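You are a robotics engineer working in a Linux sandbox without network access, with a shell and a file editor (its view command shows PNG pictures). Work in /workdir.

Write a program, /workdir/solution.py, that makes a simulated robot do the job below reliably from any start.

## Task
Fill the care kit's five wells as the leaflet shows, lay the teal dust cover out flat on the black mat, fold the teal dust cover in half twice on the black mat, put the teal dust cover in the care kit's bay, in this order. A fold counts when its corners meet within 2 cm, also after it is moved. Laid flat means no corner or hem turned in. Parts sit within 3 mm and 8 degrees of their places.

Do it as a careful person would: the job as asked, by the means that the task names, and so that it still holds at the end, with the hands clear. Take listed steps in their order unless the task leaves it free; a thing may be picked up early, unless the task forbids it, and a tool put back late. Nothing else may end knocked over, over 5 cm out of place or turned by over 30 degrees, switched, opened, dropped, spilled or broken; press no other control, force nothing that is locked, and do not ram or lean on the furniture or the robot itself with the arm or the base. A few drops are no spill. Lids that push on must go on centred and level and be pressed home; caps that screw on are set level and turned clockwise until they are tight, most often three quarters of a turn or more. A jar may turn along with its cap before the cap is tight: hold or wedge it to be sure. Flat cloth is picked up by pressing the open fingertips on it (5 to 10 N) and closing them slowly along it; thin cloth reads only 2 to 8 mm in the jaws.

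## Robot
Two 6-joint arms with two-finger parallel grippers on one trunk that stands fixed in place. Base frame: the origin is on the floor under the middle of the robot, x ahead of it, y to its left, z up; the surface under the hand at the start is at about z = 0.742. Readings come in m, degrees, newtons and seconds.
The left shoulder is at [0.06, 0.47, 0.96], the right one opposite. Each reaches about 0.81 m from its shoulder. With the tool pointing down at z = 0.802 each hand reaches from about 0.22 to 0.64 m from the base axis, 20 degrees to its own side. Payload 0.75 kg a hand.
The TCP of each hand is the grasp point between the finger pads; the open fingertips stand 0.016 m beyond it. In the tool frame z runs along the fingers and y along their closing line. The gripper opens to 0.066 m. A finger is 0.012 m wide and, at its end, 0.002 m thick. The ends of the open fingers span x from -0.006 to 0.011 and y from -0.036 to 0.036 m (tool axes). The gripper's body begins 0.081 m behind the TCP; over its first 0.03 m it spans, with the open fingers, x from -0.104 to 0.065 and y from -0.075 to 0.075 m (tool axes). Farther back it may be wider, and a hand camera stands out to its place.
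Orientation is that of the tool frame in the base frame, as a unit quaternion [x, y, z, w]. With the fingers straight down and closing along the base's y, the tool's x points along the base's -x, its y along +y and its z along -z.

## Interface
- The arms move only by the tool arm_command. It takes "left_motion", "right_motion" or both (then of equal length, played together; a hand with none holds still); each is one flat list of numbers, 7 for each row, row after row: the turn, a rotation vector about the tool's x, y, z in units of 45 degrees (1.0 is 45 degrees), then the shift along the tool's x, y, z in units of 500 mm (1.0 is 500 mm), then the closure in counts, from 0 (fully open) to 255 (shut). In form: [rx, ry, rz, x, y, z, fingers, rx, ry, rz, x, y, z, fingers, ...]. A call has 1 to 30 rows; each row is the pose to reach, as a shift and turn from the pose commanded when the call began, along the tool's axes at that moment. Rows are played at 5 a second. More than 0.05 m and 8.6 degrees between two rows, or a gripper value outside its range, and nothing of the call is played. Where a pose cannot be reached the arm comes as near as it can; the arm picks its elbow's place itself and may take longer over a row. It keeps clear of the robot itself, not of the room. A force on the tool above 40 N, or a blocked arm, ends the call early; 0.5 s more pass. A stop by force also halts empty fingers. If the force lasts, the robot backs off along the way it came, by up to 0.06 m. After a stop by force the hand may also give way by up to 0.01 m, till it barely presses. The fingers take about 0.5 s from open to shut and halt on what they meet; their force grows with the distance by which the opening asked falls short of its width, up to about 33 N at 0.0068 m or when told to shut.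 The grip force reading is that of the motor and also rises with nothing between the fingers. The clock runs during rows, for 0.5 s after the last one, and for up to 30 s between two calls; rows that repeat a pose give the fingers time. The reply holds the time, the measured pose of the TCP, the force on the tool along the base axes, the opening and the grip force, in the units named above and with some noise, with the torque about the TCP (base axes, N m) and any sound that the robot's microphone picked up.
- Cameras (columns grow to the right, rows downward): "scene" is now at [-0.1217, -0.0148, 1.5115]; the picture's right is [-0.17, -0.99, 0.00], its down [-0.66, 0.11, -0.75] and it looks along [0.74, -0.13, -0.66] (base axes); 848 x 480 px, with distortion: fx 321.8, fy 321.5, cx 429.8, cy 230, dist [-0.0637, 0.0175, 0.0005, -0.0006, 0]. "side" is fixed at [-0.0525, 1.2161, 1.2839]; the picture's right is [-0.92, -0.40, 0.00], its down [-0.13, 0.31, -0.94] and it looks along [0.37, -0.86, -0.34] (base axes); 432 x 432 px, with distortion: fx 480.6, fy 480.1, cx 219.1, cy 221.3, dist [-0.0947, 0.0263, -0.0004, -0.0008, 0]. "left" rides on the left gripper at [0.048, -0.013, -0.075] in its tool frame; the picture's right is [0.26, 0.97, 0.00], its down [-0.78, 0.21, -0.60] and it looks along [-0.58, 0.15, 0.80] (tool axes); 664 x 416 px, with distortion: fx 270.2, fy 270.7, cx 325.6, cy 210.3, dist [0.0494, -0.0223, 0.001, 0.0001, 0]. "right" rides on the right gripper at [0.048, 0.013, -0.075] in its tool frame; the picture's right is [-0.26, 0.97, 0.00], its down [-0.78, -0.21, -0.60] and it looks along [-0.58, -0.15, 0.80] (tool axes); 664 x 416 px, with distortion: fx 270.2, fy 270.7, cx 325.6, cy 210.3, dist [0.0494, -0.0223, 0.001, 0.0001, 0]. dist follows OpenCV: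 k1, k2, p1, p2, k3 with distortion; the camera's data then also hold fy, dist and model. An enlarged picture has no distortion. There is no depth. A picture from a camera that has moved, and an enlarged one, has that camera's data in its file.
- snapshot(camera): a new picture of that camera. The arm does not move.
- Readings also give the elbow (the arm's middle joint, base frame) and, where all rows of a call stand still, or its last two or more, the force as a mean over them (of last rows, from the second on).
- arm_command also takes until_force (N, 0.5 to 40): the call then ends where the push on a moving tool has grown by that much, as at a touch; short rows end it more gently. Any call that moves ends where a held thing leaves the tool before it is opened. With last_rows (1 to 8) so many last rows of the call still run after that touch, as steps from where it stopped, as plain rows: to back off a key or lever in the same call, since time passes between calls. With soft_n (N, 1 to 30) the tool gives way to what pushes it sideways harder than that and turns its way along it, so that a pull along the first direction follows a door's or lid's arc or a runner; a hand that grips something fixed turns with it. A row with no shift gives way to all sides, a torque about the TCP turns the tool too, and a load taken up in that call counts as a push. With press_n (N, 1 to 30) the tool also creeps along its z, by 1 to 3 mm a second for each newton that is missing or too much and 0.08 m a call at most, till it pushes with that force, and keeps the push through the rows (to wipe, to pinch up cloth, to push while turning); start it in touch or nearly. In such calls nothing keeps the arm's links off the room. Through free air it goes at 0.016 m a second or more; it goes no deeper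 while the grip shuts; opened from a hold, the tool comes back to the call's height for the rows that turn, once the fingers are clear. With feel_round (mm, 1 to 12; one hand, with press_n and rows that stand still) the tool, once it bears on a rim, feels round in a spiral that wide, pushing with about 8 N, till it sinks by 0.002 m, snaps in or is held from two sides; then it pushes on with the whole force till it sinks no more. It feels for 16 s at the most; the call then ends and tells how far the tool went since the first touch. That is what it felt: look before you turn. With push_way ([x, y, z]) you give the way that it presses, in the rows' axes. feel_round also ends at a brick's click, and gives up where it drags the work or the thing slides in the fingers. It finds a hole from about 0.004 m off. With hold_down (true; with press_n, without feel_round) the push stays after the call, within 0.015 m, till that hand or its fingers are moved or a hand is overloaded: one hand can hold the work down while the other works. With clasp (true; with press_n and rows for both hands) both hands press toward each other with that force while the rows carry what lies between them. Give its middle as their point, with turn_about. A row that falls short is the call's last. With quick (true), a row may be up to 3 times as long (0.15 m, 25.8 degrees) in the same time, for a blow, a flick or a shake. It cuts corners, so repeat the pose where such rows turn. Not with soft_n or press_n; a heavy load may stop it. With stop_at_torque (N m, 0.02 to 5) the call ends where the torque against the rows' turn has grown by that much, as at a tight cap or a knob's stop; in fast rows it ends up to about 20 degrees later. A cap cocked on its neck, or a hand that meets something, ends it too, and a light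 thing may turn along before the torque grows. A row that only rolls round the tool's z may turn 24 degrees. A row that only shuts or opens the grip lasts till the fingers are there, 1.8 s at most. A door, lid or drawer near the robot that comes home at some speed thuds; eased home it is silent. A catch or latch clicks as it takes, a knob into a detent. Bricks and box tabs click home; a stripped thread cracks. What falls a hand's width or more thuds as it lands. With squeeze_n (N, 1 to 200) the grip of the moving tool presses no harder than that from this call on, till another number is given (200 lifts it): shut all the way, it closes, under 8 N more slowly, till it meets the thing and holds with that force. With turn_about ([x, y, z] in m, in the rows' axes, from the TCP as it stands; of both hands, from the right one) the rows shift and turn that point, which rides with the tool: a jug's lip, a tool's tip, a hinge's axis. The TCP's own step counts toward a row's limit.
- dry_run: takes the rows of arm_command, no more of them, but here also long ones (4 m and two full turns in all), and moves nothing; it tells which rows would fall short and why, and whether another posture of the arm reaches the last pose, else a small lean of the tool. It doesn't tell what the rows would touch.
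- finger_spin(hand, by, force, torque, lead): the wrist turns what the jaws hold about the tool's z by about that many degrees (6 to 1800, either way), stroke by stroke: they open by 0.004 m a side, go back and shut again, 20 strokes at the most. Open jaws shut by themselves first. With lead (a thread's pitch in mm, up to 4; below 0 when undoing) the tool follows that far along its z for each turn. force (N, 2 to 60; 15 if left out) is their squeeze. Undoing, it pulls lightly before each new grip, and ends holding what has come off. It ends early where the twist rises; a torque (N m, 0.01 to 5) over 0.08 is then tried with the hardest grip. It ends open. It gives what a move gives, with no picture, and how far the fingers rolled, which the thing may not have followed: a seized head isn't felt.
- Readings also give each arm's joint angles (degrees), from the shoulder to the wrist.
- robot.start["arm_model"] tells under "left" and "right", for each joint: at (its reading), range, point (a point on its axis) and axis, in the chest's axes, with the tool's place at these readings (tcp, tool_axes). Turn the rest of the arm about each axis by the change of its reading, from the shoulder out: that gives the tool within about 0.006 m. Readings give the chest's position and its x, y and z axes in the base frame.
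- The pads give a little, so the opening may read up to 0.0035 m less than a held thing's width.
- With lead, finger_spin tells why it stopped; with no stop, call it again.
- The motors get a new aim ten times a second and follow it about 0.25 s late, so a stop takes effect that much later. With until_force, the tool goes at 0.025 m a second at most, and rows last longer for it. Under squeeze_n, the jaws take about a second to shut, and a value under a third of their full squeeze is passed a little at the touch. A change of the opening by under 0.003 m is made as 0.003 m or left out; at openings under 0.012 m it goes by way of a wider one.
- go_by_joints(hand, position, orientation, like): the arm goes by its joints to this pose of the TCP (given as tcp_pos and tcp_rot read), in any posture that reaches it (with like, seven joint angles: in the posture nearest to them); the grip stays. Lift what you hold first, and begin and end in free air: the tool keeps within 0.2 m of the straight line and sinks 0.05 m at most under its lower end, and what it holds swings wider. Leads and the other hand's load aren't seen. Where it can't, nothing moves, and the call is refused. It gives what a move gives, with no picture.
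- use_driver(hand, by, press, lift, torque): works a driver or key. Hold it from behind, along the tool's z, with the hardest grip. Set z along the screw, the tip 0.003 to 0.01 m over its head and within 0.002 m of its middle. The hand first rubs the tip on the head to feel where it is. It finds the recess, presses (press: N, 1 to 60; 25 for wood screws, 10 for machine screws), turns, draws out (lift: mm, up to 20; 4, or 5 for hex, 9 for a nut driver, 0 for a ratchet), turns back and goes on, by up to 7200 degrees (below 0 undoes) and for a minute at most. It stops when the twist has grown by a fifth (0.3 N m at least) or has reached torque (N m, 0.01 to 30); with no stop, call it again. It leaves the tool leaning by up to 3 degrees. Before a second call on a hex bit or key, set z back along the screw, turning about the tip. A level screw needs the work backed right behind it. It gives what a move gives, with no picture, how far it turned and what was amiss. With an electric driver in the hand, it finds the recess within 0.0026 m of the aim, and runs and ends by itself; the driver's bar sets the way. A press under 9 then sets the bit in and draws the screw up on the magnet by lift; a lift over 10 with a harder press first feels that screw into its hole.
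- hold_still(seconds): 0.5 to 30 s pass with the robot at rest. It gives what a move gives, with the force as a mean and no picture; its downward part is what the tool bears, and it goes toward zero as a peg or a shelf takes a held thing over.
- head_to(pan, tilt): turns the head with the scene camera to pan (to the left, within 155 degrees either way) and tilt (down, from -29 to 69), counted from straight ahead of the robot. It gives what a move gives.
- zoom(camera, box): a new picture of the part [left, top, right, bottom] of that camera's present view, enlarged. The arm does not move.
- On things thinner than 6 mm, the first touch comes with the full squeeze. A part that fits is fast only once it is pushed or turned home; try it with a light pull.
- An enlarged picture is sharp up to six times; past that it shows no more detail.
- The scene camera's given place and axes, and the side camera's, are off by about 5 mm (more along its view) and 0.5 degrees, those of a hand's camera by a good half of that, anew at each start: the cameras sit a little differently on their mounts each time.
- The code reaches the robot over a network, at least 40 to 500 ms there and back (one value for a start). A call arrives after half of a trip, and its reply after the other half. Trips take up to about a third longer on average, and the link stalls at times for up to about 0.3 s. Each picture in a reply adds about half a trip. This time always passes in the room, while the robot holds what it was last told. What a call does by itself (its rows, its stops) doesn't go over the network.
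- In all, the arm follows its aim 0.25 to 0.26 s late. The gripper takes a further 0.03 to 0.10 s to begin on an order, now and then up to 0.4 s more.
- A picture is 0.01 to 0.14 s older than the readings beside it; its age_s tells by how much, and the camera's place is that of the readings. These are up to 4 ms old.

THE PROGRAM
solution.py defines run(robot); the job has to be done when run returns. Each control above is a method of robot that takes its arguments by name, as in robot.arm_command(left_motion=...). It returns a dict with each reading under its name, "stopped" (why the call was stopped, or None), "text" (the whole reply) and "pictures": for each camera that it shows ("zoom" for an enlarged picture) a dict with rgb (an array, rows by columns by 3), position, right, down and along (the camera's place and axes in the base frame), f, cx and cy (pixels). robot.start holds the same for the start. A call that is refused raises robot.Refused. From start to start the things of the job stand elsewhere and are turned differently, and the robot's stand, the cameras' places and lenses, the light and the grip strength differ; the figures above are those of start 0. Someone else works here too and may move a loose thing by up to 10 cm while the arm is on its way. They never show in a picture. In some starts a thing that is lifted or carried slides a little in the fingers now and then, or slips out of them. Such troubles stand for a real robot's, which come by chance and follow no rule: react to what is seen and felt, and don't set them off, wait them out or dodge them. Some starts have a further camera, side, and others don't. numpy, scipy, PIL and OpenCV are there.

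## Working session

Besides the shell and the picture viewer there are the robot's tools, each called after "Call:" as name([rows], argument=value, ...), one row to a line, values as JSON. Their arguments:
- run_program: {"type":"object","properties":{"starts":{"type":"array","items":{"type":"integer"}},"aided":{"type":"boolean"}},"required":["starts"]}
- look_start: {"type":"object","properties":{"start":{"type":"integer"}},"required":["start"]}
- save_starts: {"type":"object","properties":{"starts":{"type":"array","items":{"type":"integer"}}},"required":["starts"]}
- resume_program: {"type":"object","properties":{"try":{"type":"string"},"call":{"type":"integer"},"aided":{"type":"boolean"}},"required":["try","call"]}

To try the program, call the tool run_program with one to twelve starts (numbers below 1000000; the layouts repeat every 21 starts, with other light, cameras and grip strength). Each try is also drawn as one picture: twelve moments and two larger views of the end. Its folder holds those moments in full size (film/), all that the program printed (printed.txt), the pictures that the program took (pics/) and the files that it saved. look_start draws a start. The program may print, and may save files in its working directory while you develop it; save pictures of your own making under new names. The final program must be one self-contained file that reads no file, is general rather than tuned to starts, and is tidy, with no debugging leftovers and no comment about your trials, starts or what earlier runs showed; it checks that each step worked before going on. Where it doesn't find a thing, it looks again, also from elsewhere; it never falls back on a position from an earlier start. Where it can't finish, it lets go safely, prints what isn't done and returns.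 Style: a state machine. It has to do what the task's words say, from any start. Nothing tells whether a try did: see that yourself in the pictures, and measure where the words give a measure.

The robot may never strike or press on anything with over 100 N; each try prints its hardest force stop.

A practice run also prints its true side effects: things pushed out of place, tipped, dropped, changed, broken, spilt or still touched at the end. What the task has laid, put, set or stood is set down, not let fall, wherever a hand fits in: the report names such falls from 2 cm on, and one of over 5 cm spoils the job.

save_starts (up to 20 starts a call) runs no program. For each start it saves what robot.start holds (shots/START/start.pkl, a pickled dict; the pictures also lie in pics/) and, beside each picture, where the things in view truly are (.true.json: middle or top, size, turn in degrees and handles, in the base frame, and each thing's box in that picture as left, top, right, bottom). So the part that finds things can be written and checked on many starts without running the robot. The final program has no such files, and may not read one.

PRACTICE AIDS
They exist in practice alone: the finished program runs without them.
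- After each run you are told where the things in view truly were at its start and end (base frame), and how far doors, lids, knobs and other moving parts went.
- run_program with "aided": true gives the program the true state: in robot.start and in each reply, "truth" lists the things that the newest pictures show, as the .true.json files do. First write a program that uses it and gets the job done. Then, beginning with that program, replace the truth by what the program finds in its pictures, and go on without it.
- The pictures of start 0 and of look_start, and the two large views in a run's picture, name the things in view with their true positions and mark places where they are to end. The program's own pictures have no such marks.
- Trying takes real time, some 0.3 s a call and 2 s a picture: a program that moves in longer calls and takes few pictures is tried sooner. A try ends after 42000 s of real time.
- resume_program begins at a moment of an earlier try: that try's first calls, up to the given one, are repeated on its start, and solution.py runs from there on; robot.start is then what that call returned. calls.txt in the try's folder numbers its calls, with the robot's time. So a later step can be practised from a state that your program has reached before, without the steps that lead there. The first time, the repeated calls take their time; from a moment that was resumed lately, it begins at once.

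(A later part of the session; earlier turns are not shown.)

```bash
cd /workdir/dev; cat p8_job.py
```

```text
# ---------------------------------------------------------------- the job

# The second fold, from the middle of the strip's crease. For the right hand: out toward the hems (m), share of the way
# to the far end, rise (m), swing and tilt (degrees). For the left hand's rail: out toward the hems, and back from the end.
JIB_SWING = ((0.032, -0.83, 0.085, -60, 0), (0.081, -0.48, 0.148, -30, 0), (0.116, 0.0, 0.155, 0, 10), (0.112, 0.46, 0.13, 35, 25))
JIB_LANDING = ((0.066, 0.79, 0.098, 70, 40), (0.022, 0.93, 0.065, 90, 40), (0.008, 0.97, 0.035, 90, 35), (0.004, 0.985, 0.015, 90, 25))
RAIL = ((0.075, 0.03), (0.11, 0.03), (0.14, 0.025), (0.175, 0.012))


class Job:
    def __init__(self, robot):
        self.rig = Rig(robot)
        self.mat = None
        self.blocks = []
        self.holder = None
        self.lays = self.rounds = 0
        self.span = self.azimuths = None
        self.cloth = None
        self.missed = []
        self.kit, self.leaflet, self.heap_block = None, [], []
        self.places, self.packed, self.tries = {}, set(), collections.Counter()
        self.number = self.move = self.load = self.direction = self.pinches = None

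    def rest_pose(self, name):
        arm = self.rig[name]
        bearing = SIDE[name] * 30
        return at(arm.shoulder[:2] + 0.28 * way(bearing), 1.06), attitude(bearing)

    def survey(self):
        rig = self.rig
        for name in HANDS:
            rig.jump(name, rig[name].posture(*self.rest_pose(name)))
        for pan, tilt in ((0, 48), (-15, 44), (15, 44), (0, 56)):
            rig.turn_head(pan, tilt)
            mat = find_mat(rig.look("scene"))
            if mat is None:
                continue
            camera = rig.enlarge(at(mat.outline(0.04), MAT_Z))
            fitted = fit_head(camera, mat)
            if fitted is not None:
                true, self.mat = fitted
                rig.head_turn, rig.head_shift = camera.axes.T @ true.axes, (true.pos - camera.pos) @ camera.axes
                rig.head = rig.head.placed(true.axes, true.pos)
                return "calibrate"
        raise Trouble("the black mat is not in sight")

    def calibrate(self):
        rig = self.rig
        for name in HANDS:
            arm, cameras = rig[name], []
            for attempt in range(3):
                for q, _ in lookouts(arm, self.mat, 10 if attempt == 0 else 6, attempt):
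                    rig.jump(name, q)
                    cameras.append(rig.look(name))
                misfit = fit_arm(arm, self.mat, cameras)
                if misfit < 0.5:
                    break
            else:
                raise Trouble(f"the {name} arm could not be calibrated")
            print(f"{name} arm calibrated to {misfit:.2f} px")
            rig.jump(name, arm.posture(*self.rest_pose(name)))
        return "next_item"

    def resting(self, names):
        """The rest poses of those of these hands that are elsewhere."""
        return {name: self.rest_pose(name) for name in names if length(self.rig[name].pose[0] - self.rest_pose(name)[0]) > 0.04}

    def park(self, names=HANDS):
        if self.resting(names):
            travel(self.rig, self.resting(names), self.blocks)

    # ------------------------------------------------------------ filling the wells

    def on_table(self, point):
        x, y = self.mat.local(point)
        return -0.24 < x < 0.42 and abs(y) < 0.7 and all(block.aside(np.asarray(point)) > 0 for block in self.leaflet)

    def base_at(self, point):
        """The height of what would bear a thing here; None off the table."""
        if not self.on_table(point):
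            return None
        if self.kit.block.aside(point) < 0:
            return FLOOR_Z if (point[:2] - self.kit.centre) @ self.kit.axes[0] > 0.035 else WELL_Z + 0.002
        return MAT_Z if (abs(self.mat.local(point)) < MAT_HALF).all() else TABLE_Z

    def around(self, number):
        """All that stands on the table, but for this item and the case."""
        return self.leaflet + self.heap_block + [block_of(ITEMS[k], place) for k, place in self.places.items() if k != number]

    def screens(self, kit):
        return [hull_points(ITEMS[k], kit.seat(k), WELL_Z - FLOOR_Z + 0.004) for k in self.packed]

    def see_half(self, side):
        corners = self.mat.place([[x, side * y] for x in (-0.24, 0.27) for y in (-0.1, 0.66)])
        return self.rig.enlarge(np.vstack([at(corners, TABLE_Z), at(corners, TABLE_Z + 0.08)]))

    def see_kit(self):
        """Finds the case; returns the picture that shows it."""
        for side in (-1, 1, -1):
            camera = self.see_half(side)
            for guess in filter(None, (find_kit(camera, self.on_table), self.kit)):
                kit, shares = fit_kit(camera, guess, self.screens(guess))
                if shares.sum() > 1.2:
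                    self.kit = kit
                    hook("kit", self, camera, shares)
                    return camera
        raise Trouble("the care kit is not in sight")

    def seated(self, camera, number):
        item, seat = ITEMS[number], self.kit.seat(number)
        sighting = sight_near(camera, item, seat, 0.0)
        if sighting is None:
            return False
        place, share = fit_place(item, [sighting], seat, np.diag([0.0007, 0.0007, 0.01]))
        hook("seated", self, number, place.foot - seat.foot, share)
        return share > 0.3 and length(place.foot - seat.foot) < 0.007

    def see_table(self):
        """Finds the leaflet, the case, the containers and the heap of the dust cover."""
        self.leaflet = self.leaflet or find_leaflet(self.rig.head, self.mat)
        cameras = [self.see_kit()]
        self.packed = {k for k in range(len(ITEMS)) if self.seated(cameras[0], k)}
        self.places = {k: self.kit.seat(k) for k in self.packed}
        if len(self.packed) < len(ITEMS):
            cameras.append(self.see_half(1))
            hook("left", self, cameras[1])
            self.see_items(cameras)
            heaps = [find_cloth(camera) for camera in cameras]
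            self.heap_block = [Heap(heap) for heap in heaps if heap is not None]
        else:
            self.heap_block = []
        self.blocks = self.around(None) + [self.kit.block]

    def see_items(self, cameras):
        for k in set(range(len(ITEMS))) - set(self.places):
            fits = [fit for fit in (find_item(camera, ITEMS[k], self.base_at) for camera in cameras) if fit]
            if fits:
                self.places[k] = max(fits, key=lambda fit: fit[0])[1]
                hook("found", self, k, fits)

    def next_item(self):
        self.park()
        self.see_table()
        waiting = [k for k in range(len(ITEMS)) if k not in self.packed and self.tries[k] < 7]
        if not waiting:
            self.heap_block = []
            self.blocks = self.around(None) + [self.kit.block]
            return "inspect"
        self.number = waiting[0]
        self.tries[self.number] += 1
        return "plan_item" if self.number in self.places else "search"

    def search(self):
        """Looks for a container with the hand cameras, from above."""
        rig, (x, y) = self.rig, self.mat.centre
        for name, spot in (("left", (x - 0.1, y + 0.45)), ("left", (x + 0.05, y + 0.3)), ("left", (x, max(y, 0.0))),
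                           ("right", (x, min(y, 0.0))), ("right", (x - 0.05, y - 0.4))):
            goal = leaned(rig[name], at(spot, 0.98), attitude(rig[name].bearing(spot), -10))
            travel(rig, {name: goal, **self.resting([OTHER[name]])}, self.blocks, FULL_OPENING)
            self.see_items([rig.look(name)])
            if self.number in self.places:
                return "plan_item"
        self.tries[self.number] += 3
        raise Trouble(f"the {ITEMS[self.number].name} is not in sight")

    def free_spots(self, item, blocks, cost):
        """Level places with room round them, the cheapest first."""
        spots = Grid(self.mat.centre - [0.17, 0.25], self.mat.centre + [0.14, 0.58], 0.02).xy.reshape(-1, 2)
        room = np.min([block.aside(spots) for block in blocks], 0) - item.radius
        edge = abs((abs(self.mat.local(spots)) - MAT_HALF).max(1)) - item.radius
        costs = np.where((room > 0.025) & (edge > 0.006), cost(spots) + 40 * np.maximum(0.07 - room, 0), np.inf)
        return [at(spots[k], self.base_at(spots[k])) for k in np.argsort(costs)[:24] if costs[k] < np.inf]

    def moves(self):
        """Ways to get the container into its well or nearer to that, the most direct first."""
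        item, place, seat = ITEMS[self.number], self.places[self.number], self.kit.seat(self.number)
        arms, others = list(self.rig.arms.values()), self.around(self.number)
        blocks = others + [self.kit.block] * bool(self.kit.block.aside(middle_of(item, place)) > 0)

        def stretch(spots):
            return sum(40 * np.maximum(length(spots - arm.shoulder[:2]) - 0.55, 0) for arm in arms) + 8 * abs(spots[:, 0] - 0.38)

        if stands(place):
            yield plan_move(arms, item, place, seat, others, True)
        for spot in self.free_spots(item, others + [self.kit.block], stretch):
            move = length(spot - place.foot) > 0.03 and plan_move(arms, item, place, Place(spot, UP), blocks)
            if move and plan_move(arms, item, move.goal, seat, others, True):
                yield move
        near = self.free_spots(item, others + [self.kit.block],
                               lambda spots: 10 * length(spots - [0.38, np.clip(place.foot[1], -0.35, 0.45)]))[::3]
        for spot in near:
            yield plan_move(arms, item, place, Place(spot, UP), blocks)
        for spot, arm in itertools.product(near, arms):
            yield plan_move([arm], item, place, lying(item, spot, arm.bearing(spot) + 180, spot[2]), blocks)

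    def plan_item(self):
        self.move = next(filter(None, self.moves()), None)
        if self.move is None:
            self.tries[self.number] += 3
            raise Trouble(f"no hand can take the {ITEMS[self.number].name} where it is")
        hook("plan", self)
        return "grasp"

    def grasp(self):
        """Looks at the container again from just above, and takes it."""
        rig, move, item, place = self.rig, self.move, ITEMS[self.number], self.places[self.number]
        name, arm, opening = move.name, rig[move.name], clear_opening(item)
        upright_on_base = place.axis[2] > 0.999 and self.kit.block.aside(place.foot) > 0
        sightings = [] if upright_on_base else [sight_near(rig.enlarge(hull_points(item, place), 12), item, place, 0.01)]
        above = block_of(item, place).top + (0.015 if upright_on_base else 0.06)
        hover = lifted(arm, grip_pose(place, move.take, move.height, move.depth), above)
        self.blocks = self.around(None) + [self.kit.block]
        travel(rig, {name: hover, **self.resting([OTHER[name]])}, self.blocks, opening, 0.87)
        camera = rig.look(name)
        sightings.append(sight_near(camera, item, place, 0.01 if upright_on_base else 0.05))
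        if None in sightings:
            raise Trouble(f"the {item.name} is no longer where it was")
        if upright_on_base:
            seen, share = fit_place(item, sightings, place, 0.01 * np.eye(3)[:2])
        else:
            seen, share = fit_place(item, sightings, place, 0.02 * np.eye(3), 15 * np.eye(3))
        hook("grasp", self, camera, place, seen, share)
        if share < 0.3:
            raise Trouble(f"the {item.name} does not stand as it did")
        self.places[self.number] = seen
        if length(middle_of(item, seen) - middle_of(item, place)) > 0.01 or seen.axis @ place.axis < 0.985:
            self.tries[self.number] += 1
            return "plan_item" if self.tries[self.number] < 7 else "next_item"
        pose = grip_pose(seen, swing_onto(place.axis, seen.axis) @ move.take, move.height, move.depth)
        if not rig.move({name: [pose]}, 0.08):
            raise Trouble(f"the hand was stopped at the {item.name}")
        rig.settle({name: pose}, 0.0012, 2)
        for _ in range(2):
            if rig.jaws([name], 0.0, squeeze_n=SQUEEZE):
                break
        if not grips(arm, item):
            self.release(opening)
            raise Slip(f"the fingers missed the {item.name}")
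        camera = rig.look(name)
        sighting = sight_near(camera, item, seen, 0.005)
        if upright_on_base and sighting is not None:
            seen = fit_place(item, [sighting], seen, 0.0004 * np.eye(3)[:2])[0]
        self.load = Load(arm, item, seen, camera)
        hook("held", self, camera)
        return "deliver"

    def bring(self, place, axes):
        """Carries the load to this place in the air."""
        load, name = self.load, self.move.name
        goal = load.pose_for(place, axes)
        goal = leaned(load.arm, goal[0] + goal[1] @ TIP, goal[1], 0.587)
        lowest = load.arm.tip[2] + 0.025
        postures = route(self.rig, {name: goal}, self.around(self.number) + [self.kit.block],
                         lowest + np.arange(0, 0.17, 0.02), load.points)
        carry_along(self.rig, postures)
        if not load.held():
            raise Slip(f"the {load.item.name} has slipped")
        self.rig.arrive(postures)

    def deliver(self):
        """Carries the container to just above its goal, and looks how it sits in the hand."""
        move, load = self.move, self.load
        goal = self.kit.seat(self.number, WELL_Z + 0.032) if move.packs else Place(move.goal.foot + 0.02 * UP, move.goal.axis)
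        self.bring(goal, move.put)
        camera = self.rig.look(move.name)
        hook("over", self, camera)
        load.review(camera)
        if not move.packs:
            return "set_down"
        grown = load.item._replace(radius=load.item.radius + 0.0015)
        kit, shares = fit_kit(camera, self.kit, self.screens(self.kit) + [hull_points(grown, load.place, -0.002)])
        hook("wells", self, kit, shares)
        if shares[self.number] > 0.4 or shares.sum() > 0.8:
            self.kit = kit
            return "insert"
        self.tries[self.number] += 1
        self.bring(Place(self.places[self.number].foot + 0.02 * UP, UP), move.take)
        self.move = move._replace(goal=self.places[self.number], put=move.take, packs=False)
        return "set_down"

    def lower(self, place, rows):
        """Takes the load on to a place just below; returns by how much it stays above it."""
        rig, name = self.rig, self.move.name
        rig.send({name: rig.creep(name, self.load.pose_for(place, self.move.put), rows)})
        hook("lowered", self, place)
        if not self.load.held():
            raise Slip(f"the {self.load.item.name} has slipped")
        return self.load.place.foot[2] - place.foot[2]

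    def release(self, opening):
        name, self.load = self.move.name, None
        self.rig.move({name: [self.rig[name].pose]}, opening=opening, squeeze_n=200)

    def set_down(self):
        goal = self.move.goal
        self.lower(Place(goal.foot + 0.006 * UP, goal.axis), 2)
        for depth in (0.002, 0.005):
< truncated lines 299-368 >
..., tips = cloth.hem_corners(), cloth.corners()
        sides = length(corners - np.roll(corners, -1, 0)) - np.tile(CLOTH, 2)
        blunt = ((corners - tips) * unit(corners - cloth.centre)).sum(1)
        print("flat?", round(cloth.area / CLOTH.prod(), 3), sides.round(3), blunt.round(3), abs(self.mat.local(tips)).max(0).round(3))
        return sides.min() > -0.025 and blunt.max() < 0.0115 and (abs(self.mat.local(tips)) < MAT_HALF).all()

    def inspect(self):
        self.holder = None
        self.park()
        cloth = self.see_cloth("inspect")
        if self.lies_flat(cloth):
            return "smooth"
        self.rounds += 1
        hems = cloth.long_hems()
        print("hems", [round(hem[0], 2) for hem in hems])
        for doubt, *tips in hems:
            pinches = doubt < 1.5 and self.lays < 4 and self.plan_pair(cloth, tips)
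            if pinches:
                self.lays += 1
                if not self.take(pinches):
                    return "inspect"
                turn = 90 - heading(pinches["left"].point - pinches["right"].point)
                self.span, self.azimuths = HEM_SPAN, {name: plan.azimuth + turn for name, plan in pinches.items()}
                return "lay_out"
        self.lays = 0
        return "pick_up"

    def plan_pair(self, cloth, tips):
        """Pinches for the left and the right hand at these two tips, or None."""
        pinches = {}
        for name, tip in zip(HANDS, tips):
            pinches[name] = plan_tip_pinch(self.rig[name], cloth, tip, self.blocks)
        if None in pinches.values():
            return None
        gap = between_hands(*(plan.pose() for plan in pinches.values()))
        return pinches if gap > 0.02 else None

    def take(self, pinches):
        """Pinches the cloth; unless every hand gets hold of it, they all put it down again."""
        if len(pinch(self.rig, pinches, self.blocks)) == len(pinches):
            self.missed = []
            return True
        print("a pinch missed the dust cover")
        self.missed += [plan.point for plan in pinches.values()]
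        self.put_down(pinches)
        return False

    def put_down(self, names):
        rig = self.rig
        held = [name for name in names if holds(rig[name])]
        if held:
            rig.move({name: [leaned(rig[name], at(rig[name].tip, MAT_Z + 0.012), rig[name].pose[1], 0.585)] for name in held}, 0.1)
        let_go(rig, dict.fromkeys(names, np.zeros(2)))

    def pick_up(self):
        """Takes the tip that looks most like a corner."""
        cloth, options = self.cloth, []
        for tip, name in itertools.product(cloth.tips, HANDS):
            plan = plan_tip_pinch(self.rig[name], cloth, tip, self.blocks)
            if plan:
                missed = sum(length(point - plan.point) < 0.03 for point in self.missed)
                options.append((max(tip.angle, 100) / 20 + 10 * tip.clutter + 0.3 * plan.cost + missed, name, plan))
        if not options:
            raise Trouble("no hand can pinch the dust cover where it lies")
        _, name, plan = min(options, key=lambda option: option[0])
        if not self.take({name: plan}):
            return "inspect"
        self.holder = name
        return "trail"

    def trail(self):
        """Lets the cloth hang from one hand and trails it over the mat: what hung lowest is a corner."""
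        rig, name = self.rig, self.holder
        arm, side, middle = rig[name], SIDE[name], self.mat.centre
        spot, direction = np.array([middle[0] - 0.1, np.clip(-0.16 * side, middle[1] - 0.17, middle[1] + 0.17)]), way(72 * side)
        azimuth, tip = azimuth_of(arm.pose[1]), arm.tip
        carry(rig, {name: [upright(arm, tip + 0.12 * UP, azimuth), upright(arm, at((tip[:2] + spot) / 2, 1.1), azimuth),
                           upright(arm, at(spot, 1.27), arm.bearing(spot))]}, 0.18)
        rig.wait(1.0)
        carry(rig, {name: [upright(arm, at(spot + direction * out, z), arm.bearing(spot))
                           for out, z in ((0.1, 1.2), (0.22, 1.09), (0.33, 0.99), (0.44, 0.95))]})
        self.direction = direction
        return "take_tail"

    def tail_of(self, cloth):
        tip = min(cloth.tips, key=lambda tip: tip.point @ self.direction)
        outermost = cloth.points[np.argmin(cloth.points @ self.direction)]
        return tip if (tip.point - outermost) @ self.direction < 0.015 else cloth.tip_at(outermost)

    def take_tail(self):
        """The other hand takes the end that trailed last; if it cannot, that end is to be picked up afresh."""
        rig, other = self.rig, OTHER[self.holder]
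        for _ in range(3):
            cloth = self.see_cloth("tail")
            tail = self.tail_of(cloth)
            print("tail", tail, "reach", length(at(tail.point, MAT_Z) - rig[self.holder].tip))
            plan = plan_tip_pinch(rig[other], cloth, tail, self.blocks)
            if plan is None or between_hands(plan.pose(), rig[self.holder].pose) < 0.03:
                break
            if pinch(rig, {other: plan}, self.blocks):
                self.span, self.azimuths = DIAGONAL_SPAN, {name: -45 * SIDE[name] for name in HANDS}
                return "lay_out"
            let_go(rig, {other: -self.direction})
            self.park([other])
        self.heap(tail.point + 0.28 * self.direction)
        return "inspect"

    def heap(self, place):
        """Sets what the holding hand has down on the mat."""
        name, self.holder = self.holder, None
        arm = self.rig[name]
        place = self.mat.place(np.clip(self.mat.local(place), 0.07 - MAT_HALF, MAT_HALF - 0.07))
        carry(self.rig, {name: [upright(arm, at(place, MAT_Z + 0.04), azimuth_of(arm.pose[1]))]}, 0.16)
        let_go(self.rig, {name: np.zeros(2)}, 0.04)

    def carry_pair(self, steps, speed=0.13):
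        """Both hands, level with each other, through steps of (x, y, z, distance between them)."""
        carry(self.rig, {name: [upright(self.rig[name], [x, y + SIDE[name] * apart / 2, z], self.azimuths[name])
                                for x, y, z, apart in steps] for name in HANDS}, speed)

    def lay_out(self):
        """Draws the cloth taut between the hands, lets it down before the table, and trails it over the edge onto the mat.

        Held by a long hem, it lands flat; held by opposite corners, it lands with a long hem on top.
        """
        rig, (x, y) = self.rig, self.mat.centre - [0, 0.015 * np.sign(self.mat.centre[1]) - 0.005]
        left, right = (rig[name].tip for name in HANDS)
        middle, apart = (left + right) / 2, min(length(left - right), self.span - 0.01)
        self.carry_pair([(middle[0] / 2 + 0.19, (middle[1] + y) / 2, 0.99, apart), (x - 0.13, y, 1.1, apart), (x - 0.21, y, 1.1, apart)])
        while apart < self.span:
            apart = min(apart + 0.02, self.span)
            self.carry_pair([(x - 0.21, y, 1.1, apart)], 0.05)
            reached = length(rig["left"].tip - rig["right"].tip)
            print("   stretch", round(apart, 3), round(reached, 4), rig["left"].force, rig["right"].force)
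            if reached < apart - 0.006:
                apart = reached - 0.005
                break
        self.carry_pair([(x - 0.275, y, 1.08, apart), (x - 0.275, y, 1.0, apart)])
        hook("hung", self)
        self.carry_pair([(x + ahead, y, z, apart) for ahead, z in
                         ((-0.18, 0.95), (-0.08, 0.865), (0.02, 0.8), (0.075, 0.77), (0.103, 0.756), (0.112, 0.75))], 0.11)
        let_go(rig, {name: way(35 * SIDE[name]) for name in HANDS})
        return "inspect"

    # ------------------------------------------------------------ folding and stowing

    def see_folded(self, size, tag):
        """The cloth's outline, which has to be about a rectangle of this size."""
        self.park()
        cloth = self.see_cloth(tag)
        sides = cloth.rectangle()[2]
        if abs(sides - size).max() > 0.07 or not 0.75 < cloth.area / size.prod() < 1.45:
            raise Trouble("the dust cover has come out of its fold")
        return cloth

    def take_best(self, options):
        """Pinches in the best of these ways that keeps the hands apart; returns the pinches, or None after a miss."""
        choices = sorted(itertools.product(*options.values()), key=lambda plans: sum(plan.cost for plan in plans))
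        for plans in choices:
            if len(plans) == 1 or between_hands(plans[0].pose(), plans[1].pose(), plans[0].opening) > 0.02:
                pinches = dict(zip(options, plans))
                return pinches if self.take(pinches) else None
        raise Trouble("the hands cannot pinch the dust cover where it lies")

    def smooth(self):
        """Presses down the corners, which curl where they were pinched."""
        corners = self.cloth.hem_corners()
        spots = corners + 0.013 * (unit(np.roll(corners, 1, 0) - corners) + unit(np.roll(corners, -1, 0) - corners)) / math.sqrt(2)
        dab(self.rig, {"left": spots[1], "right": spots[2]}, self.blocks)
        dab(self.rig, {"left": spots[0], "right": spots[3]})
        hook("stage", self, "smoothed")
        return "fold_once"

    def drape(self, goal, floors=None):
        """Lets the two halves hang from the pinched crease, and draws them out toward the robot till it is at the goal."""
        rig, turn = self.rig, 90 - heading(self.pinches["left"].point - self.pinches["right"].point)
        start = (rig["left"].tip + rig["right"].tip)[:2] / 2
        first = (start, 0.1, 0) if floors is None else (start + [0.11, 0], 0.13, turn)
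        carry(rig, held_path(rig, self.pinches, [first]), 0.1)
        hook("half", self)
        carry(rig, held_path(rig, self.pinches, [(goal + [0.208, 0], 0.163, turn)]), 0.1)
        rig.wait(0.6)
        hook("hanging", self)
        steps = ((0.208, 0.139), (0.188, 0.118), (0.138, 0.109), (0.078, 0.079), (0.026, 0.035), (0.007, 0.013), (0.0, 0.007))
        carry(rig, held_path(rig, self.pinches, [(goal + [ahead, 0], rise, turn) for ahead, rise in steps], floors), 0.08)
        hook("stage", self, "laid")

    def fold_once(self):
        """Both hands pinch up the line midway between the long hems, so that the halves hang level from it."""
        cloth, (x, y) = self.cloth, self.mat.centre
        box, corners, options = cloth.box(), cloth.corners(), {}
        across, along = unit(box[1] - box[0]), unit(box[0] - box[3])
        for name, ends in zip(HANDS, (corners[:2], corners[:1:-1])):
            out = SIDE[name] * along
            hems = [cloth.edge(end - 0.06 * out, sign * across) for end, sign in zip(ends, (-1, 1))]
            middle = cloth.edge(np.mean(hems, 0) + 0.06 * out + 0.002 * across, out)
            options[name] = pinch_options(self.rig[name], middle - 0.014 * out, heading(across), 0.052, (1, 1), 0, self.blocks)
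        options["right"] = [plan for plan in options["right"] if wrap(plan.azimuth) < 0]  # leaves the wrist a half turn
        self.pinches = self.take_best(options)
        if self.pinches is None:
            return "inspect"
        hook("ridge", self, self.pinches)
        self.drape(np.array([x - 0.135, np.clip(-0.1, y - 0.015, y + 0.015)]))
        return "fold_twice" if y < -0.05 else "shift_strip"

    def shift_strip(self):
        """Lays the strip again, with its left half on the mat where the right hand can reach all of that."""
        x, y = self.mat.centre
        self.drape(np.array([x - 0.08, max(-0.11, y - 0.22)]), {"right": 0.045})
        return "fold_twice"

    def fold_twice(self):
        """The right hand keeps its pinch and swings its half over onto the other, like a jib on the strip's middle.

        The left hand's shut fingers lie under the landing half like a rail and draw out along its hem, so that the
        loose corners cannot tuck under.
        """
        rig = self.rig
        start, goal = rig["right"].tip[:2], rig["left"].tip[:2]
        middle, along = (start + goal) / 2, (goal - start) / 2
        across = -normal_of(unit(along))

        def jib(out, share, rise, swing, tilt):
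            tip = at(middle + out * across + share * along, MAT_Z + rise)
            return leaned(rig["right"], tip, attitude(heading(across) + swing, tilt), 0.585)

        def rail(out, back, rise=0.016):
            tip = at(goal + out * across - back * unit(along), MAT_Z + rise)
            return leaned(rig["left"], tip, attitude(heading(across), 0, -51), 0.585)

        let_go(rig, {"left": -across}, 0.05)
        hook("stage", self, "one held")
        rig.move({"left": [rail(0.06, 0.01, 0.08)]}, opening=0.0)
        rig.move({"left": [rail(0.06, RAIL[0][1])]}, 0.08)
        carry(rig, {"right": [jib(*step) for step in JIB_SWING]}, 0.085)
        hook("jib", self, middle, across, along)
        landing = rig.trace({"right": [jib(*step) for step in JIB_LANDING], "left": [rail(*step) for step in RAIL]}, 0.06, 36)
        carry_along(rig, landing, ["right"])
        rig.move({"left": [rail(0.2, -0.02, 0.1)]}, 0.1)
        hook("jib", self, middle, across, along)
        let_go(rig, {"right": -across}, 0.045)
        return "stow"

    def stow(self):
        """The right hand takes the packet by its spine and trails it over the case's rim, so that the corners stay stacked."""
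        rig, cloth, opening = self.rig, self.see_folded(PACKET, "packet"), 0.056
        middle, out, sides = cloth.rectangle()
        out = -out * np.sign(out[1])
        near = middle + out * (sides[1] / 2 - 0.04)
        near = np.mean([cloth.edge(near + side * sides[0] / 2, side) for side in (normal_of(out), -normal_of(out))], 0)
        spot = cloth.edge(near + 0.03 * out, out)
        options = pinch_options(rig["right"], spot - out * (opening / 2 - 0.008), heading(out), opening, (4, 0), -1, self.blocks)
        pinches = self.take_best({"right": (plan for plan in options if abs(wrap(plan.azimuth - 20)) < 90)})
        if pinches is None:
            return "stow"
        hook("stage", self, "scooped")
        start, turn, (x, y) = pinches["right"].shut(), wrap(-90 - heading(out)), self.kit.bay - [0.015, 0]
        steps = [(start + 0.01 * out, 0.07, 0), (start + 0.3 * ([x, y + 0.05] - start) + 0.02 * out, 0.115, turn / 2)]
        steps += [([x, y + aside], rise, turn) for aside, rise in
                  ((0.03, 0.125), (0.0, 0.12), (-0.022, 0.105), (-0.045, 0.072), (-0.062, 0.035), (-0.068, 0.008))]
        carry(rig, held_path(rig, pinches, steps), 0.08)
        hook("stage", self, "laid")
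        let_go(rig, {"right": np.zeros(2)}, 0.025)
        self.park()
        hook("bay", self)
        return None

    def recover(self):
        """After a slip: sets down what a hand still holds, and looks afresh."""
        held = [name for name in HANDS if holds(self.rig[name])]
        if len(held) == 1:
            self.holder = held[0]
            let_go(self.rig, {OTHER[held[0]]: np.zeros(2)})
            self.park([OTHER[held[0]]])
            return "trail"
        self.put_down(HANDS)
        return "inspect"
```

```bash
cd /workdir/dev; cat p1_base.py p2_arm.py
```

```text
"""Packs a care kit with two arms: five containers into their wells, then the dust cover, spread and folded, into the bay."""
import collections
import copy
import itertools
import math

import cv2
import numpy as np
from scipy import ndimage
from scipy.optimize import least_squares, minimize
from scipy.spatial.transform import Rotation

HANDS = ("left", "right")
SIDE = {"left": 1.0, "right": -1.0}
OTHER = {"left": "right", "right": "left"}
UP = np.array([0.0, 0.0, 1.0])

MAT_Z = 0.742
TABLE_Z = MAT_Z - 0.002
MAT_HALF = np.array([0.2, 0.25])
FULL_OPENING = 0.066
TIP = np.array([0.003, 0.0, 0.016])  # middle of the fingers' ends, in the tool frame
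CAMERA_PLACE = np.array([0.048, 0.0, -0.075])


class Trouble(Exception):
    """A step did not work."""


# ---------------------------------------------------------------- geometry

def unit(v):
    v = np.asarray(v, float)
    return v / np.maximum(np.linalg.norm(v, axis=-1, keepdims=True), 1e-12)


def length(v):
    return np.linalg.norm(v, axis=-1)


def rot(vector):
    return cv2.Rodrigues(np.asarray(vector, float))[0]


def rotvec(matrix):
    return Rotation.from_matrix(matrix).as_rotvec()


def cross(a, b):
    return a[..., [1, 2, 0]] * b[..., [2, 0, 1]] - a[..., [2, 0, 1]] * b[..., [1, 2, 0]]


def at(xy, z):
    """Points of the plane, set at height z."""
    xy = np.asarray(xy, float)[..., :2]
    return np.concatenate([xy, np.broadcast_to(np.asarray(z, float)[..., None], xy.shape[:-1] + (1,))], -1)


def heading(v):
    return math.degrees(math.atan2(v[1], v[0]))


def way(degrees):
    return np.array([math.cos(math.radians(degrees)), math.sin(math.radians(degrees))])


def wrap(degrees, period=360.0):
    return (degrees + period / 2) % period - period / 2


def normal_of(v):
    """The plane vector turned a quarter turn to the left."""
    v = np.asarray(v, float)
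    return np.stack([-v[..., 1], v[..., 0]], -1)


def attitude(azimuth, tilt=0.0, bank=0.0):
    """Tool axes: fingers down, swung by tilt toward the azimuth and by bank to its left; jaws close across it."""
    a, t, b = np.radians([azimuth, tilt, bank])
    return rot([0, 0, a]) @ rot([b, 0, 0]) @ rot([0, -t, 0]) @ np.diag([-1.0, 1.0, -1.0])


class Camera:
    """One picture, with its lens and pose."""

    def __init__(self, picture):
        self.rgb = picture["rgb"]
        self.pos = np.array(picture["position"], float)
        u, _, v = np.linalg.svd(np.array([picture["right"], picture["down"], picture["along"]], float).T)
        self.axes = u @ v
        self.focal = np.array([picture["f"], picture.get("fy", picture["f"])], float)
        self.centre = np.array([picture["cx"], picture["cy"]], float)
        self.lens = np.array(picture.get("dist", np.zeros(5)), float)
        self.size = np.array(self.rgb.shape[1::-1])

    def placed(self, axes, pos):
        other = copy.copy(self)
        other.axes, other.pos = axes, pos
        return other

    def _distort(self, x, y):
        k1, k2, p1, p2, k3 = self.lens
        r2 = np.minimum(x * x + y * y, 3.0)
        gain = 1 + r2 * (k1 + r2 * (k2 + r2 * k3))
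        return x * gain + 2 * p1 * x * y + p2 * (r2 + 2 * x * x), y * gain + p1 * (r2 + 2 * y * y) + 2 * p2 * x * y

    def pixel(self, points):
        local = (np.asarray(points, float) - self.pos) @ self.axes
        depth = np.maximum(local[..., 2], 1e-3)
        return np.stack(self._distort(local[..., 0] / depth, local[..., 1] / depth), -1) * self.focal + self.centre

    def local_ray(self, pixels):
        seen = (np.asarray(pixels, float) - self.centre) / self.focal
        x, y = seen[..., 0], seen[..., 1]
        for _ in range(6):
            dx, dy = self._distort(x, y)
            x, y = x + seen[..., 0] - dx, y + seen[..., 1] - dy
        return unit(np.stack([x, y, np.ones_like(x)], -1))

    def ray(self, pixels):
        return self.local_ray(pixels) @ self.axes.T

    def ground(self, pixels, z):
        ray = self.ray(pixels)
        return self.pos + ray * ((z - self.pos[2]) / ray[..., 2])[..., None]

    def shows(self, points, margin=0.0):
        pixels = self.pixel(points)
        ahead = (np.asarray(points) - self.pos) @ self.axes[:, 2] > 0.02
        return ahead & (pixels >= margin).all(-1) & (pixels <= self.size - 1 - margin).all(-1)

    def light(self):
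        """The picture in linear light."""
        return (self.rgb.astype(np.float32) / 255) ** 2.2


def sample(image, pixels, outside=np.nan, order=1):
    return ndimage.map_coordinates(image, [pixels[..., 1], pixels[..., 0]], order=order, cval=outside, output=float)


class Grid:
    """A raster over the table: rows run along x, columns along y."""

    def __init__(self, low, high, cell):
        self.low, self.cell = np.asarray(low, float), cell
        self.shape = tuple(np.ceil((np.asarray(high) - self.low) / cell).astype(int))
        self.xy = self.place(np.stack(np.indices(self.shape), -1))

    def place(self, index):
        return self.low + np.asarray(index, float) * self.cell

    def index(self, xy):
        return (np.asarray(xy, float)[..., :2] - self.low) / self.cell

    def read(self, image, xy, outside=0.0, order=0):
        return sample(image, np.atleast_2d(self.index(xy))[..., ::-1], outside, order)

    def view(self, camera, z, image=None):
        """The camera's picture (or an image of its size), laid onto the plane at height z."""
        pixels = camera.pixel(at(self.xy, z)).astype(np.float32)
        return cv2.remap(camera.rgb if image is None else image, pixels[..., 0], pixels[..., 1], cv2.INTER_LINEAR)

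    def fill(self, polygon):
        mask = np.zeros(self.shape, np.uint8)
        cv2.fillPoly(mask, [np.round(self.index(polygon)[:, ::-1] * 16).astype(np.int32)], 1, shift=4)
        return mask > 0


# ---------------------------------------------------------------- arms

JOINTS = [0, 1, 3, 4, 5, 6]
WRIST_BACK = 0.2  # from the TCP back to the wrist
ELBOW_STRAIGHT = math.radians(11)


class Arm:
    """Kinematics of one arm, as its motors read it and as it truly stands.

    The fit holds: six joint offsets, a turn and a shift of the arm's foot, a turn and a shift of the
    hand camera on its mount, and the flex of elbow and wrist under the arm's weight.
    """

    FIT_MEAN = np.r_[np.zeros(18), -0.001, -0.002]
    FIT_SPREAD = np.r_[[0.02, 0.01, 0.01, 0.06, 0.02, 0.02], [0.008] * 3, [0.008] * 3, [0.004] * 3, [0.002] * 3,
                       0.0005, 0.001]

    def __init__(self, name, start):
        model, chest = start["arm_model"][name], np.array(start["chest position"], float)
        frame = np.array(start["chest axes"], float).T
        self.name = name
        self.zero = np.radians(np.array(model["at"], float)[JOINTS])
        self.limits = np.radians(np.array(model["range"], float)[JOINTS])
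        self.points = np.array(model["point"], float)[JOINTS] @ frame.T + chest
        self.axes = unit(np.array(model["axis"], float)[JOINTS]) @ frame.T
        self.tcp = frame @ model["tcp"] + chest
        self.tool = Rotation.from_matrix(frame @ np.array(model["tool_axes"], float).T).as_matrix()
        self.shoulder = self.points[1]
        self.fit = self.FIT_MEAN.copy()
        self.grip = 0.0
        self.read(start)
        self.aim, self.adrift = self.q.copy(), True

    def read(self, reply):
        rough = np.radians(np.array(reply[self.name + "_joint angles"], float)[JOINTS])
        self.read_pos = np.array(reply[self.name + "_tcp_pos"], float)
        pos, axes, points, ways = self.chain(rough)
        shift = self.jacobian(pos, points, ways)[:3]
        self.q = rough + shift.T @ np.linalg.solve(shift @ shift.T + 1e-3 * np.eye(3), self.read_pos - pos)
        self.read_axes = self.chain(self.q)[1]
        self.opening = reply[self.name + "_width"]
        self.force = np.array(reply[self.name + "_wrist_force"], float)

    def chain(self, q):
        """Tool pose, joint places and joint axes for the joint angles q."""
        turn, shift = np.eye(3), np.zeros(3)
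        points, ways = np.empty((6, 3)), np.empty((6, 3))
        for j in range(6):
            points[j], ways[j] = turn @ self.points[j] + shift, turn @ self.axes[j]
            turn = turn @ rot(self.axes[j] * (q[j] - self.zero[j]))
            shift = points[j] - turn @ self.points[j]
        return turn @ self.tcp + shift, turn @ self.tool, points, ways

    @staticmethod
    def jacobian(pos, points, ways):
        return np.vstack([cross(ways, pos - points).T, ways.T])

    @staticmethod
    def load(pos, points, ways):
        """Rough torque of the arm's own weight on each joint."""
        middles = np.array([points[1] + points[2], points[2] + points[4], points[4] + pos]) / 2
        carried = np.array([[1, 1, 1], [1, 1, 1], [0, 1, 1], [0, 0, 1], [0, 0, 1], [0, 0, 1]]) * [7.8, 7.8, 8.8]
        lever = carried @ middles - carried.sum(1)[:, None] * points
        return lever[:, 0] * ways[:, 1] - lever[:, 1] * ways[:, 0]

    def true_chain(self, q, fit=None):
        fit = self.fit if fit is None else fit
        pos, _, points, ways = self.chain(q)
        flex = self.load(pos, points, ways) * [0, 0, fit[18], 0, fit[19], 0]
        pos, axes, points, ways = self.chain(q + fit[:6] + flex)
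        turn = rot(fit[6:9])
        shift = self.shoulder + fit[9:12] - turn @ self.shoulder
        return turn @ pos + shift, turn @ axes, points @ turn.T + shift, ways @ turn.T

    @property
    def pose(self):
        return self.true_chain(self.q)[:2]

    @property
    def tip(self):
        pos, axes = self.pose
        return pos + axes @ TIP

    def camera_pose(self, q, mount, fit=None):
        """True pose of the hand camera, whose stated place in the tool frame is mount."""
        fit = self.fit if fit is None else fit
        pos, axes = self.true_chain(q, fit)[:2]
        return axes @ rot(fit[12:15]) @ mount[0], pos + axes @ (mount[1] + fit[15:18])

    def solve(self, pos, axes, q):
        """Joint readings, near q, at which the tool truly has this pose; None where it is out of reach."""
        q = np.array(q, float)
        for _ in range(25):
            now, now_axes, points, ways = self.true_chain(q)
            error = np.r_[pos - now, cv2.Rodrigues(axes @ now_axes.T)[0].ravel()]
            if abs(error).max() < 5e-5:
                free = (q > self.limits[:, 0] + 0.05).all() and (q < self.limits[:, 1] - 0.05).all()
                return q if free and q[2] > ELBOW_STRAIGHT + 0.15 else None
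            jac = self.jacobian(now, points, ways)
            step = np.linalg.solve(jac.T @ jac + 1e-6 * np.eye(6), jac.T @ error)
            q += step * min(1.0, 0.4 / abs(step).max())
        return None

    def stretch(self, pos, axes):
        """Distance from the shoulder to the wrist, with a surcharge for a low wrist; beyond 0.59 it is out of reach."""
        wrist = pos - WRIST_BACK * axes[:, 2] - self.shoulder
        return length(wrist) + 0.27 * max(-wrist[2], 0.0)

    def bearing(self, pos):
        return heading(np.asarray(pos)[:2] - self.shoulder[:2])

    def guess(self, pos, axes):
        """Joint angles near the pose, with the elbow up and the forearm not rolled."""
        side, wrist = SIDE[self.name], pos - WRIST_BACK * axes[:, 2] - self.shoulder
        bearing = heading(wrist)
        half = math.acos(min(length(wrist) / 0.606, 0.99))
        rise = math.atan2(wrist[2], length(wrist[:2]))
        lift, bend = math.pi / 2 - rise - half - ELBOW_STRAIGHT, 2 * half + ELBOW_STRAIGHT
        tilt = math.atan2(axes[:2, 2] @ way(bearing), -axes[2, 2])
        roll = wrap(heading(axes[:2, 1]) - 90 - bearing)
        return np.array([-side * math.radians(bearing), lift, bend, 0.0, math.pi - lift - bend - tilt,
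                         side * math.radians(roll)])

    def posture(self, pos, axes):
        """Joint readings for the pose, or None."""
        if not 0.2 < self.stretch(pos, axes) < 0.6:
            return None
        return self.solve(pos, axes, self.guess(pos, axes))

    def play(self, q):
        """How far each joint sags beyond its aim, and how far friction lets it trail."""
        pos, _, points, ways = self.chain(q)
        load = self.load(pos, points, ways)
        sag = np.array([0, 0.18 * load[1], 0.1 * load[2], 0, 0, 0])
        trail = np.array([0.16, 0.35 + 0.1 * abs(load[1]), 0.45, 0.22, 0.25, 0.25])
        return np.radians(sag), np.radians(trail)


def tip_pose(tip, axes):
    """The tool pose that puts the fingers' ends at tip."""
    return np.asarray(tip, float) - axes @ TIP, axes


def blend(start, goal, share):
    """The pose part of the way between two poses."""
    return start[0] + (goal[0] - start[0]) * share, start[1] @ rot(rotvec(start[1].T @ goal[1]) * share)


def counts(opening):
    return float(np.clip(255 * (1 - opening / FULL_OPENING), 0, 255))


class Rig:
    """The robot's controls, in true coordinates and with the joints' sag and friction made up for."""

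    def __init__(self, robot):
        self.robot = robot
        self.arms = {name: Arm(name, robot.start) for name in HANDS}
        self.stopped = None
        self.head_turn, self.head_shift = np.eye(3), np.zeros(3)
        self.head = None

    def __getitem__(self, name):
        return self.arms[name]

    def note(self, reply):
        for arm in self.arms.values():
            arm.read(reply)
        self.stopped = reply["stopped"]
        return reply

    def wait(self, seconds):
        self.note(self.robot.hold_still(seconds=seconds))

    def jump(self, name, q):
        """Goes to a posture by the joints, in free air; after it the arm's aim is known exactly."""
        arm = self[name]
        aim = q - arm.play(q)[0]
        pos, axes = arm.chain(aim)[:2]
        like = np.insert(np.degrees(aim), 2, 0.0)
        self.note(self.robot.go_by_joints(hand=name, position=pos.tolist(), like=like.tolist(),
                                          orientation=Rotation.from_matrix(axes).as_quat().tolist()))
        arm.aim, arm.adrift = aim, False

    def arrive(self, postures):
        """Checks, in free air, that the hands have come to the ends of these tracks, and sets them right if not."""
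        for name, track in postures.items():
            arm, limit = self[name], self[name].play(track[-1])[1] + 0.028
            if (abs(arm.q - track[-1]) > limit).any():
                hook("astray", self, name, track[-1])
                self.jump(name, track[-1])
                if (abs(arm.q - track[-1]) > 1.5 * limit).any():
                    raise Trouble(f"the {name} hand is held up on its way")

    def send(self, tracks, **options):
        """Plays rows of joint aims and a grip, one list for each hand. False if the robot stopped early."""
        rows = {name: [np.r_[self[name].aim, self[name].grip]] for name in tracks}
        for k in range(len(next(iter(tracks.values())))):
            parts = 1
            for name, track in tracks.items():
                before, after = self[name].chain(rows[name][-1]), self[name].chain(track[k])
                turn = math.degrees(length(rotvec(before[1].T @ after[1])))
                parts = max(parts, math.ceil(length(after[0] - before[0]) / 0.048), math.ceil(turn / 8.3))
            for name, track in tracks.items():
                rows[name] += list(np.linspace(rows[name][-1], track[k], parts + 1)[1:])
        total = len(next(iter(rows.values()))) - 1
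        size = math.ceil(total / math.ceil(total / 30))
        for first in range(1, total + 1, size):
            motions = {}
            for name, track in rows.items():
                arm = self[name]
                origin, frame = arm.chain(arm.aim)[:2]
                motions[name + "_motion"] = flat = []
                for row in track[first:first + size]:
                    pos, axes = arm.chain(row)[:2]
                    flat += np.r_[np.degrees(rotvec(frame.T @ axes)) / 45, (pos - origin) @ frame / 0.5, row[6]].tolist()
            self.note(self.robot.arm_command(**motions, **options))
            for name, track in rows.items():
                arm, last = self[name], track[first:first + size][-1]
                arm.aim, arm.grip = last[:6], last[6]
                if self.stopped:
                    arm.aim, arm.adrift = arm.q - arm.play(arm.q)[0], True
            if self.stopped:
                return False
        return True

    def trace(self, paths, speed, spin, begin=None):
        """Joint readings, row by row, that take each hand along its path of poses; the hands keep in step."""
        postures = {name: [begin[name] if begin else self[name].q] for name in paths}
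        now = {name: self[name].true_chain(postures[name][0])[:2] for name in paths}
        legs = len(next(iter(paths.values())))
        spans = []
        for leg in range(legs):
            span = 1e-6
            for name, path in paths.items():
                start, goal = path[leg - 1] if leg else now[name], path[leg]
                span = max(span, length(goal[0] - start[0]) / speed,
                           math.degrees(length(rotvec(start[1].T @ goal[1]))) / spin)
            spans.append(span)
        times = np.r_[0, np.cumsum(spans)]
        for moment in np.linspace(0, times[-1], max(1, math.ceil(times[-1] / 0.2)) + 1)[1:]:
            leg = min(int(np.searchsorted(times, moment)) - 1, legs - 1)
            for name, path in paths.items():
                pose = blend(path[leg - 1] if leg else now[name], path[leg], (moment - times[leg]) / spans[leg])
                q = self[name].solve(*pose, postures[name][-1])
                if q is None:
                    raise Trouble(f"the {name} hand cannot reach {np.round(pose[0], 3)}")
                postures[name].append(q)
        return postures

    def aims(self, name, postures, opening=None):
        """Rows that lead each joint by as much as it will trail."""
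        arm, rows = self[name], []
        grips = np.linspace(arm.grip, arm.grip if opening is None else counts(opening), len(postures))[1:]
        for before, q, closure in zip(postures, postures[1:], grips):
            sag, trail = arm.play(q)
            rows.append(np.r_[q - sag + trail * np.clip((q - before) / 0.0008, -1, 1), closure])
        return rows

    def move(self, paths, speed=0.18, spin=36.0, opening=None, **options):
        """Takes hands along straight legs through the given true poses. False if the robot stopped early."""
        return self.follow(self.trace(paths, speed, spin), opening, **options)

    def follow(self, postures, opening=None, **options):
        openings = opening if isinstance(opening, dict) else dict.fromkeys(postures, opening)
        return self.send({name: self.aims(name, track, openings[name]) for name, track in postures.items()}, **options)

    def creep(self, name, goal, rows=1):
        """Rows to a near goal that lead each joint by as much as it trails now, if it goes on the same way."""
        arm = self[name]
        q = arm.solve(*goal, arm.q)
        if q is None:
            raise Trouble(f"the {name} hand cannot reach {np.round(goal[0], 3)}")
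        sag, trail = arm.play(arm.q)
        error = q - arm.q
        lead = (arm.aim + sag - arm.q) * np.sign(error)
        lead = np.where(lead > 0.5 * trail, np.minimum(lead, 2 * trail), 0.85 * trail) * np.sign(error)
        return [np.r_[np.where(abs(error) > 0.0006, step - arm.play(step)[0] + lead, arm.aim), arm.grip]
                for step in np.linspace(arm.q, q, rows + 1)[1:]]

    def settle(self, goals, within=0.0008, tries=4):
        """Works off what is left between the hands and their goals, in free air."""
        for _ in range(tries):
            tracks = {name: self.creep(name, (pos, axes)) for name, (pos, axes) in goals.items()
                      if length(self[name].pose[0] - pos) > within or length(rotvec(self[name].pose[1].T @ axes)) > 0.012}
            if not tracks or not self.send(tracks):
                return

    def jaws(self, names, opening, rows=1, **options):
        """Changes the opening over so many rows while the arms hold their aims."""
        tracks = {name: [np.r_[self[name].aim, closure]
                         for closure in np.linspace(self[name].grip, counts(opening), rows + 1)[1:]] for name in names}
        return self.send(tracks, **options)

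    def turn_head(self, pan, tilt):
        self.note(self.robot.head_to(pan=pan, tilt=tilt))
        self.wait(0.5)

    def _true_camera(self, name, picture):
        camera = Camera(picture)
        if name == "scene":
            return camera.placed(camera.axes @ self.head_turn, camera.pos + camera.axes @ self.head_shift)
        arm = self[name]
        camera.mount = arm.read_axes.T @ camera.axes, (camera.pos - arm.read_pos) @ arm.read_axes
        camera.q, camera.opening = arm.q, arm.opening
        camera.axes, camera.pos = arm.camera_pose(arm.q, camera.mount)
        return camera

    def look(self, name):
        camera = self._true_camera(name, self.robot.snapshot(camera=name)["pictures"][name])
        if name == "scene":
            self.head = camera
        return camera

    def enlarge(self, points, margin=6):
        """An enlarged picture from the head camera that holds all these points."""
        pixels = self.head.pixel(points)
        low = np.clip(pixels.min(0) - margin, 0, self.head.size - 21)
        high = np.clip(pixels.max(0) + margin, low + 20, self.head.size - 1)
        reply = self.robot.zoom(camera="scene", box=[int(v) for v in (*low, *high)])
        return self._true_camera("scene", reply["pictures"]["zoom"])
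```

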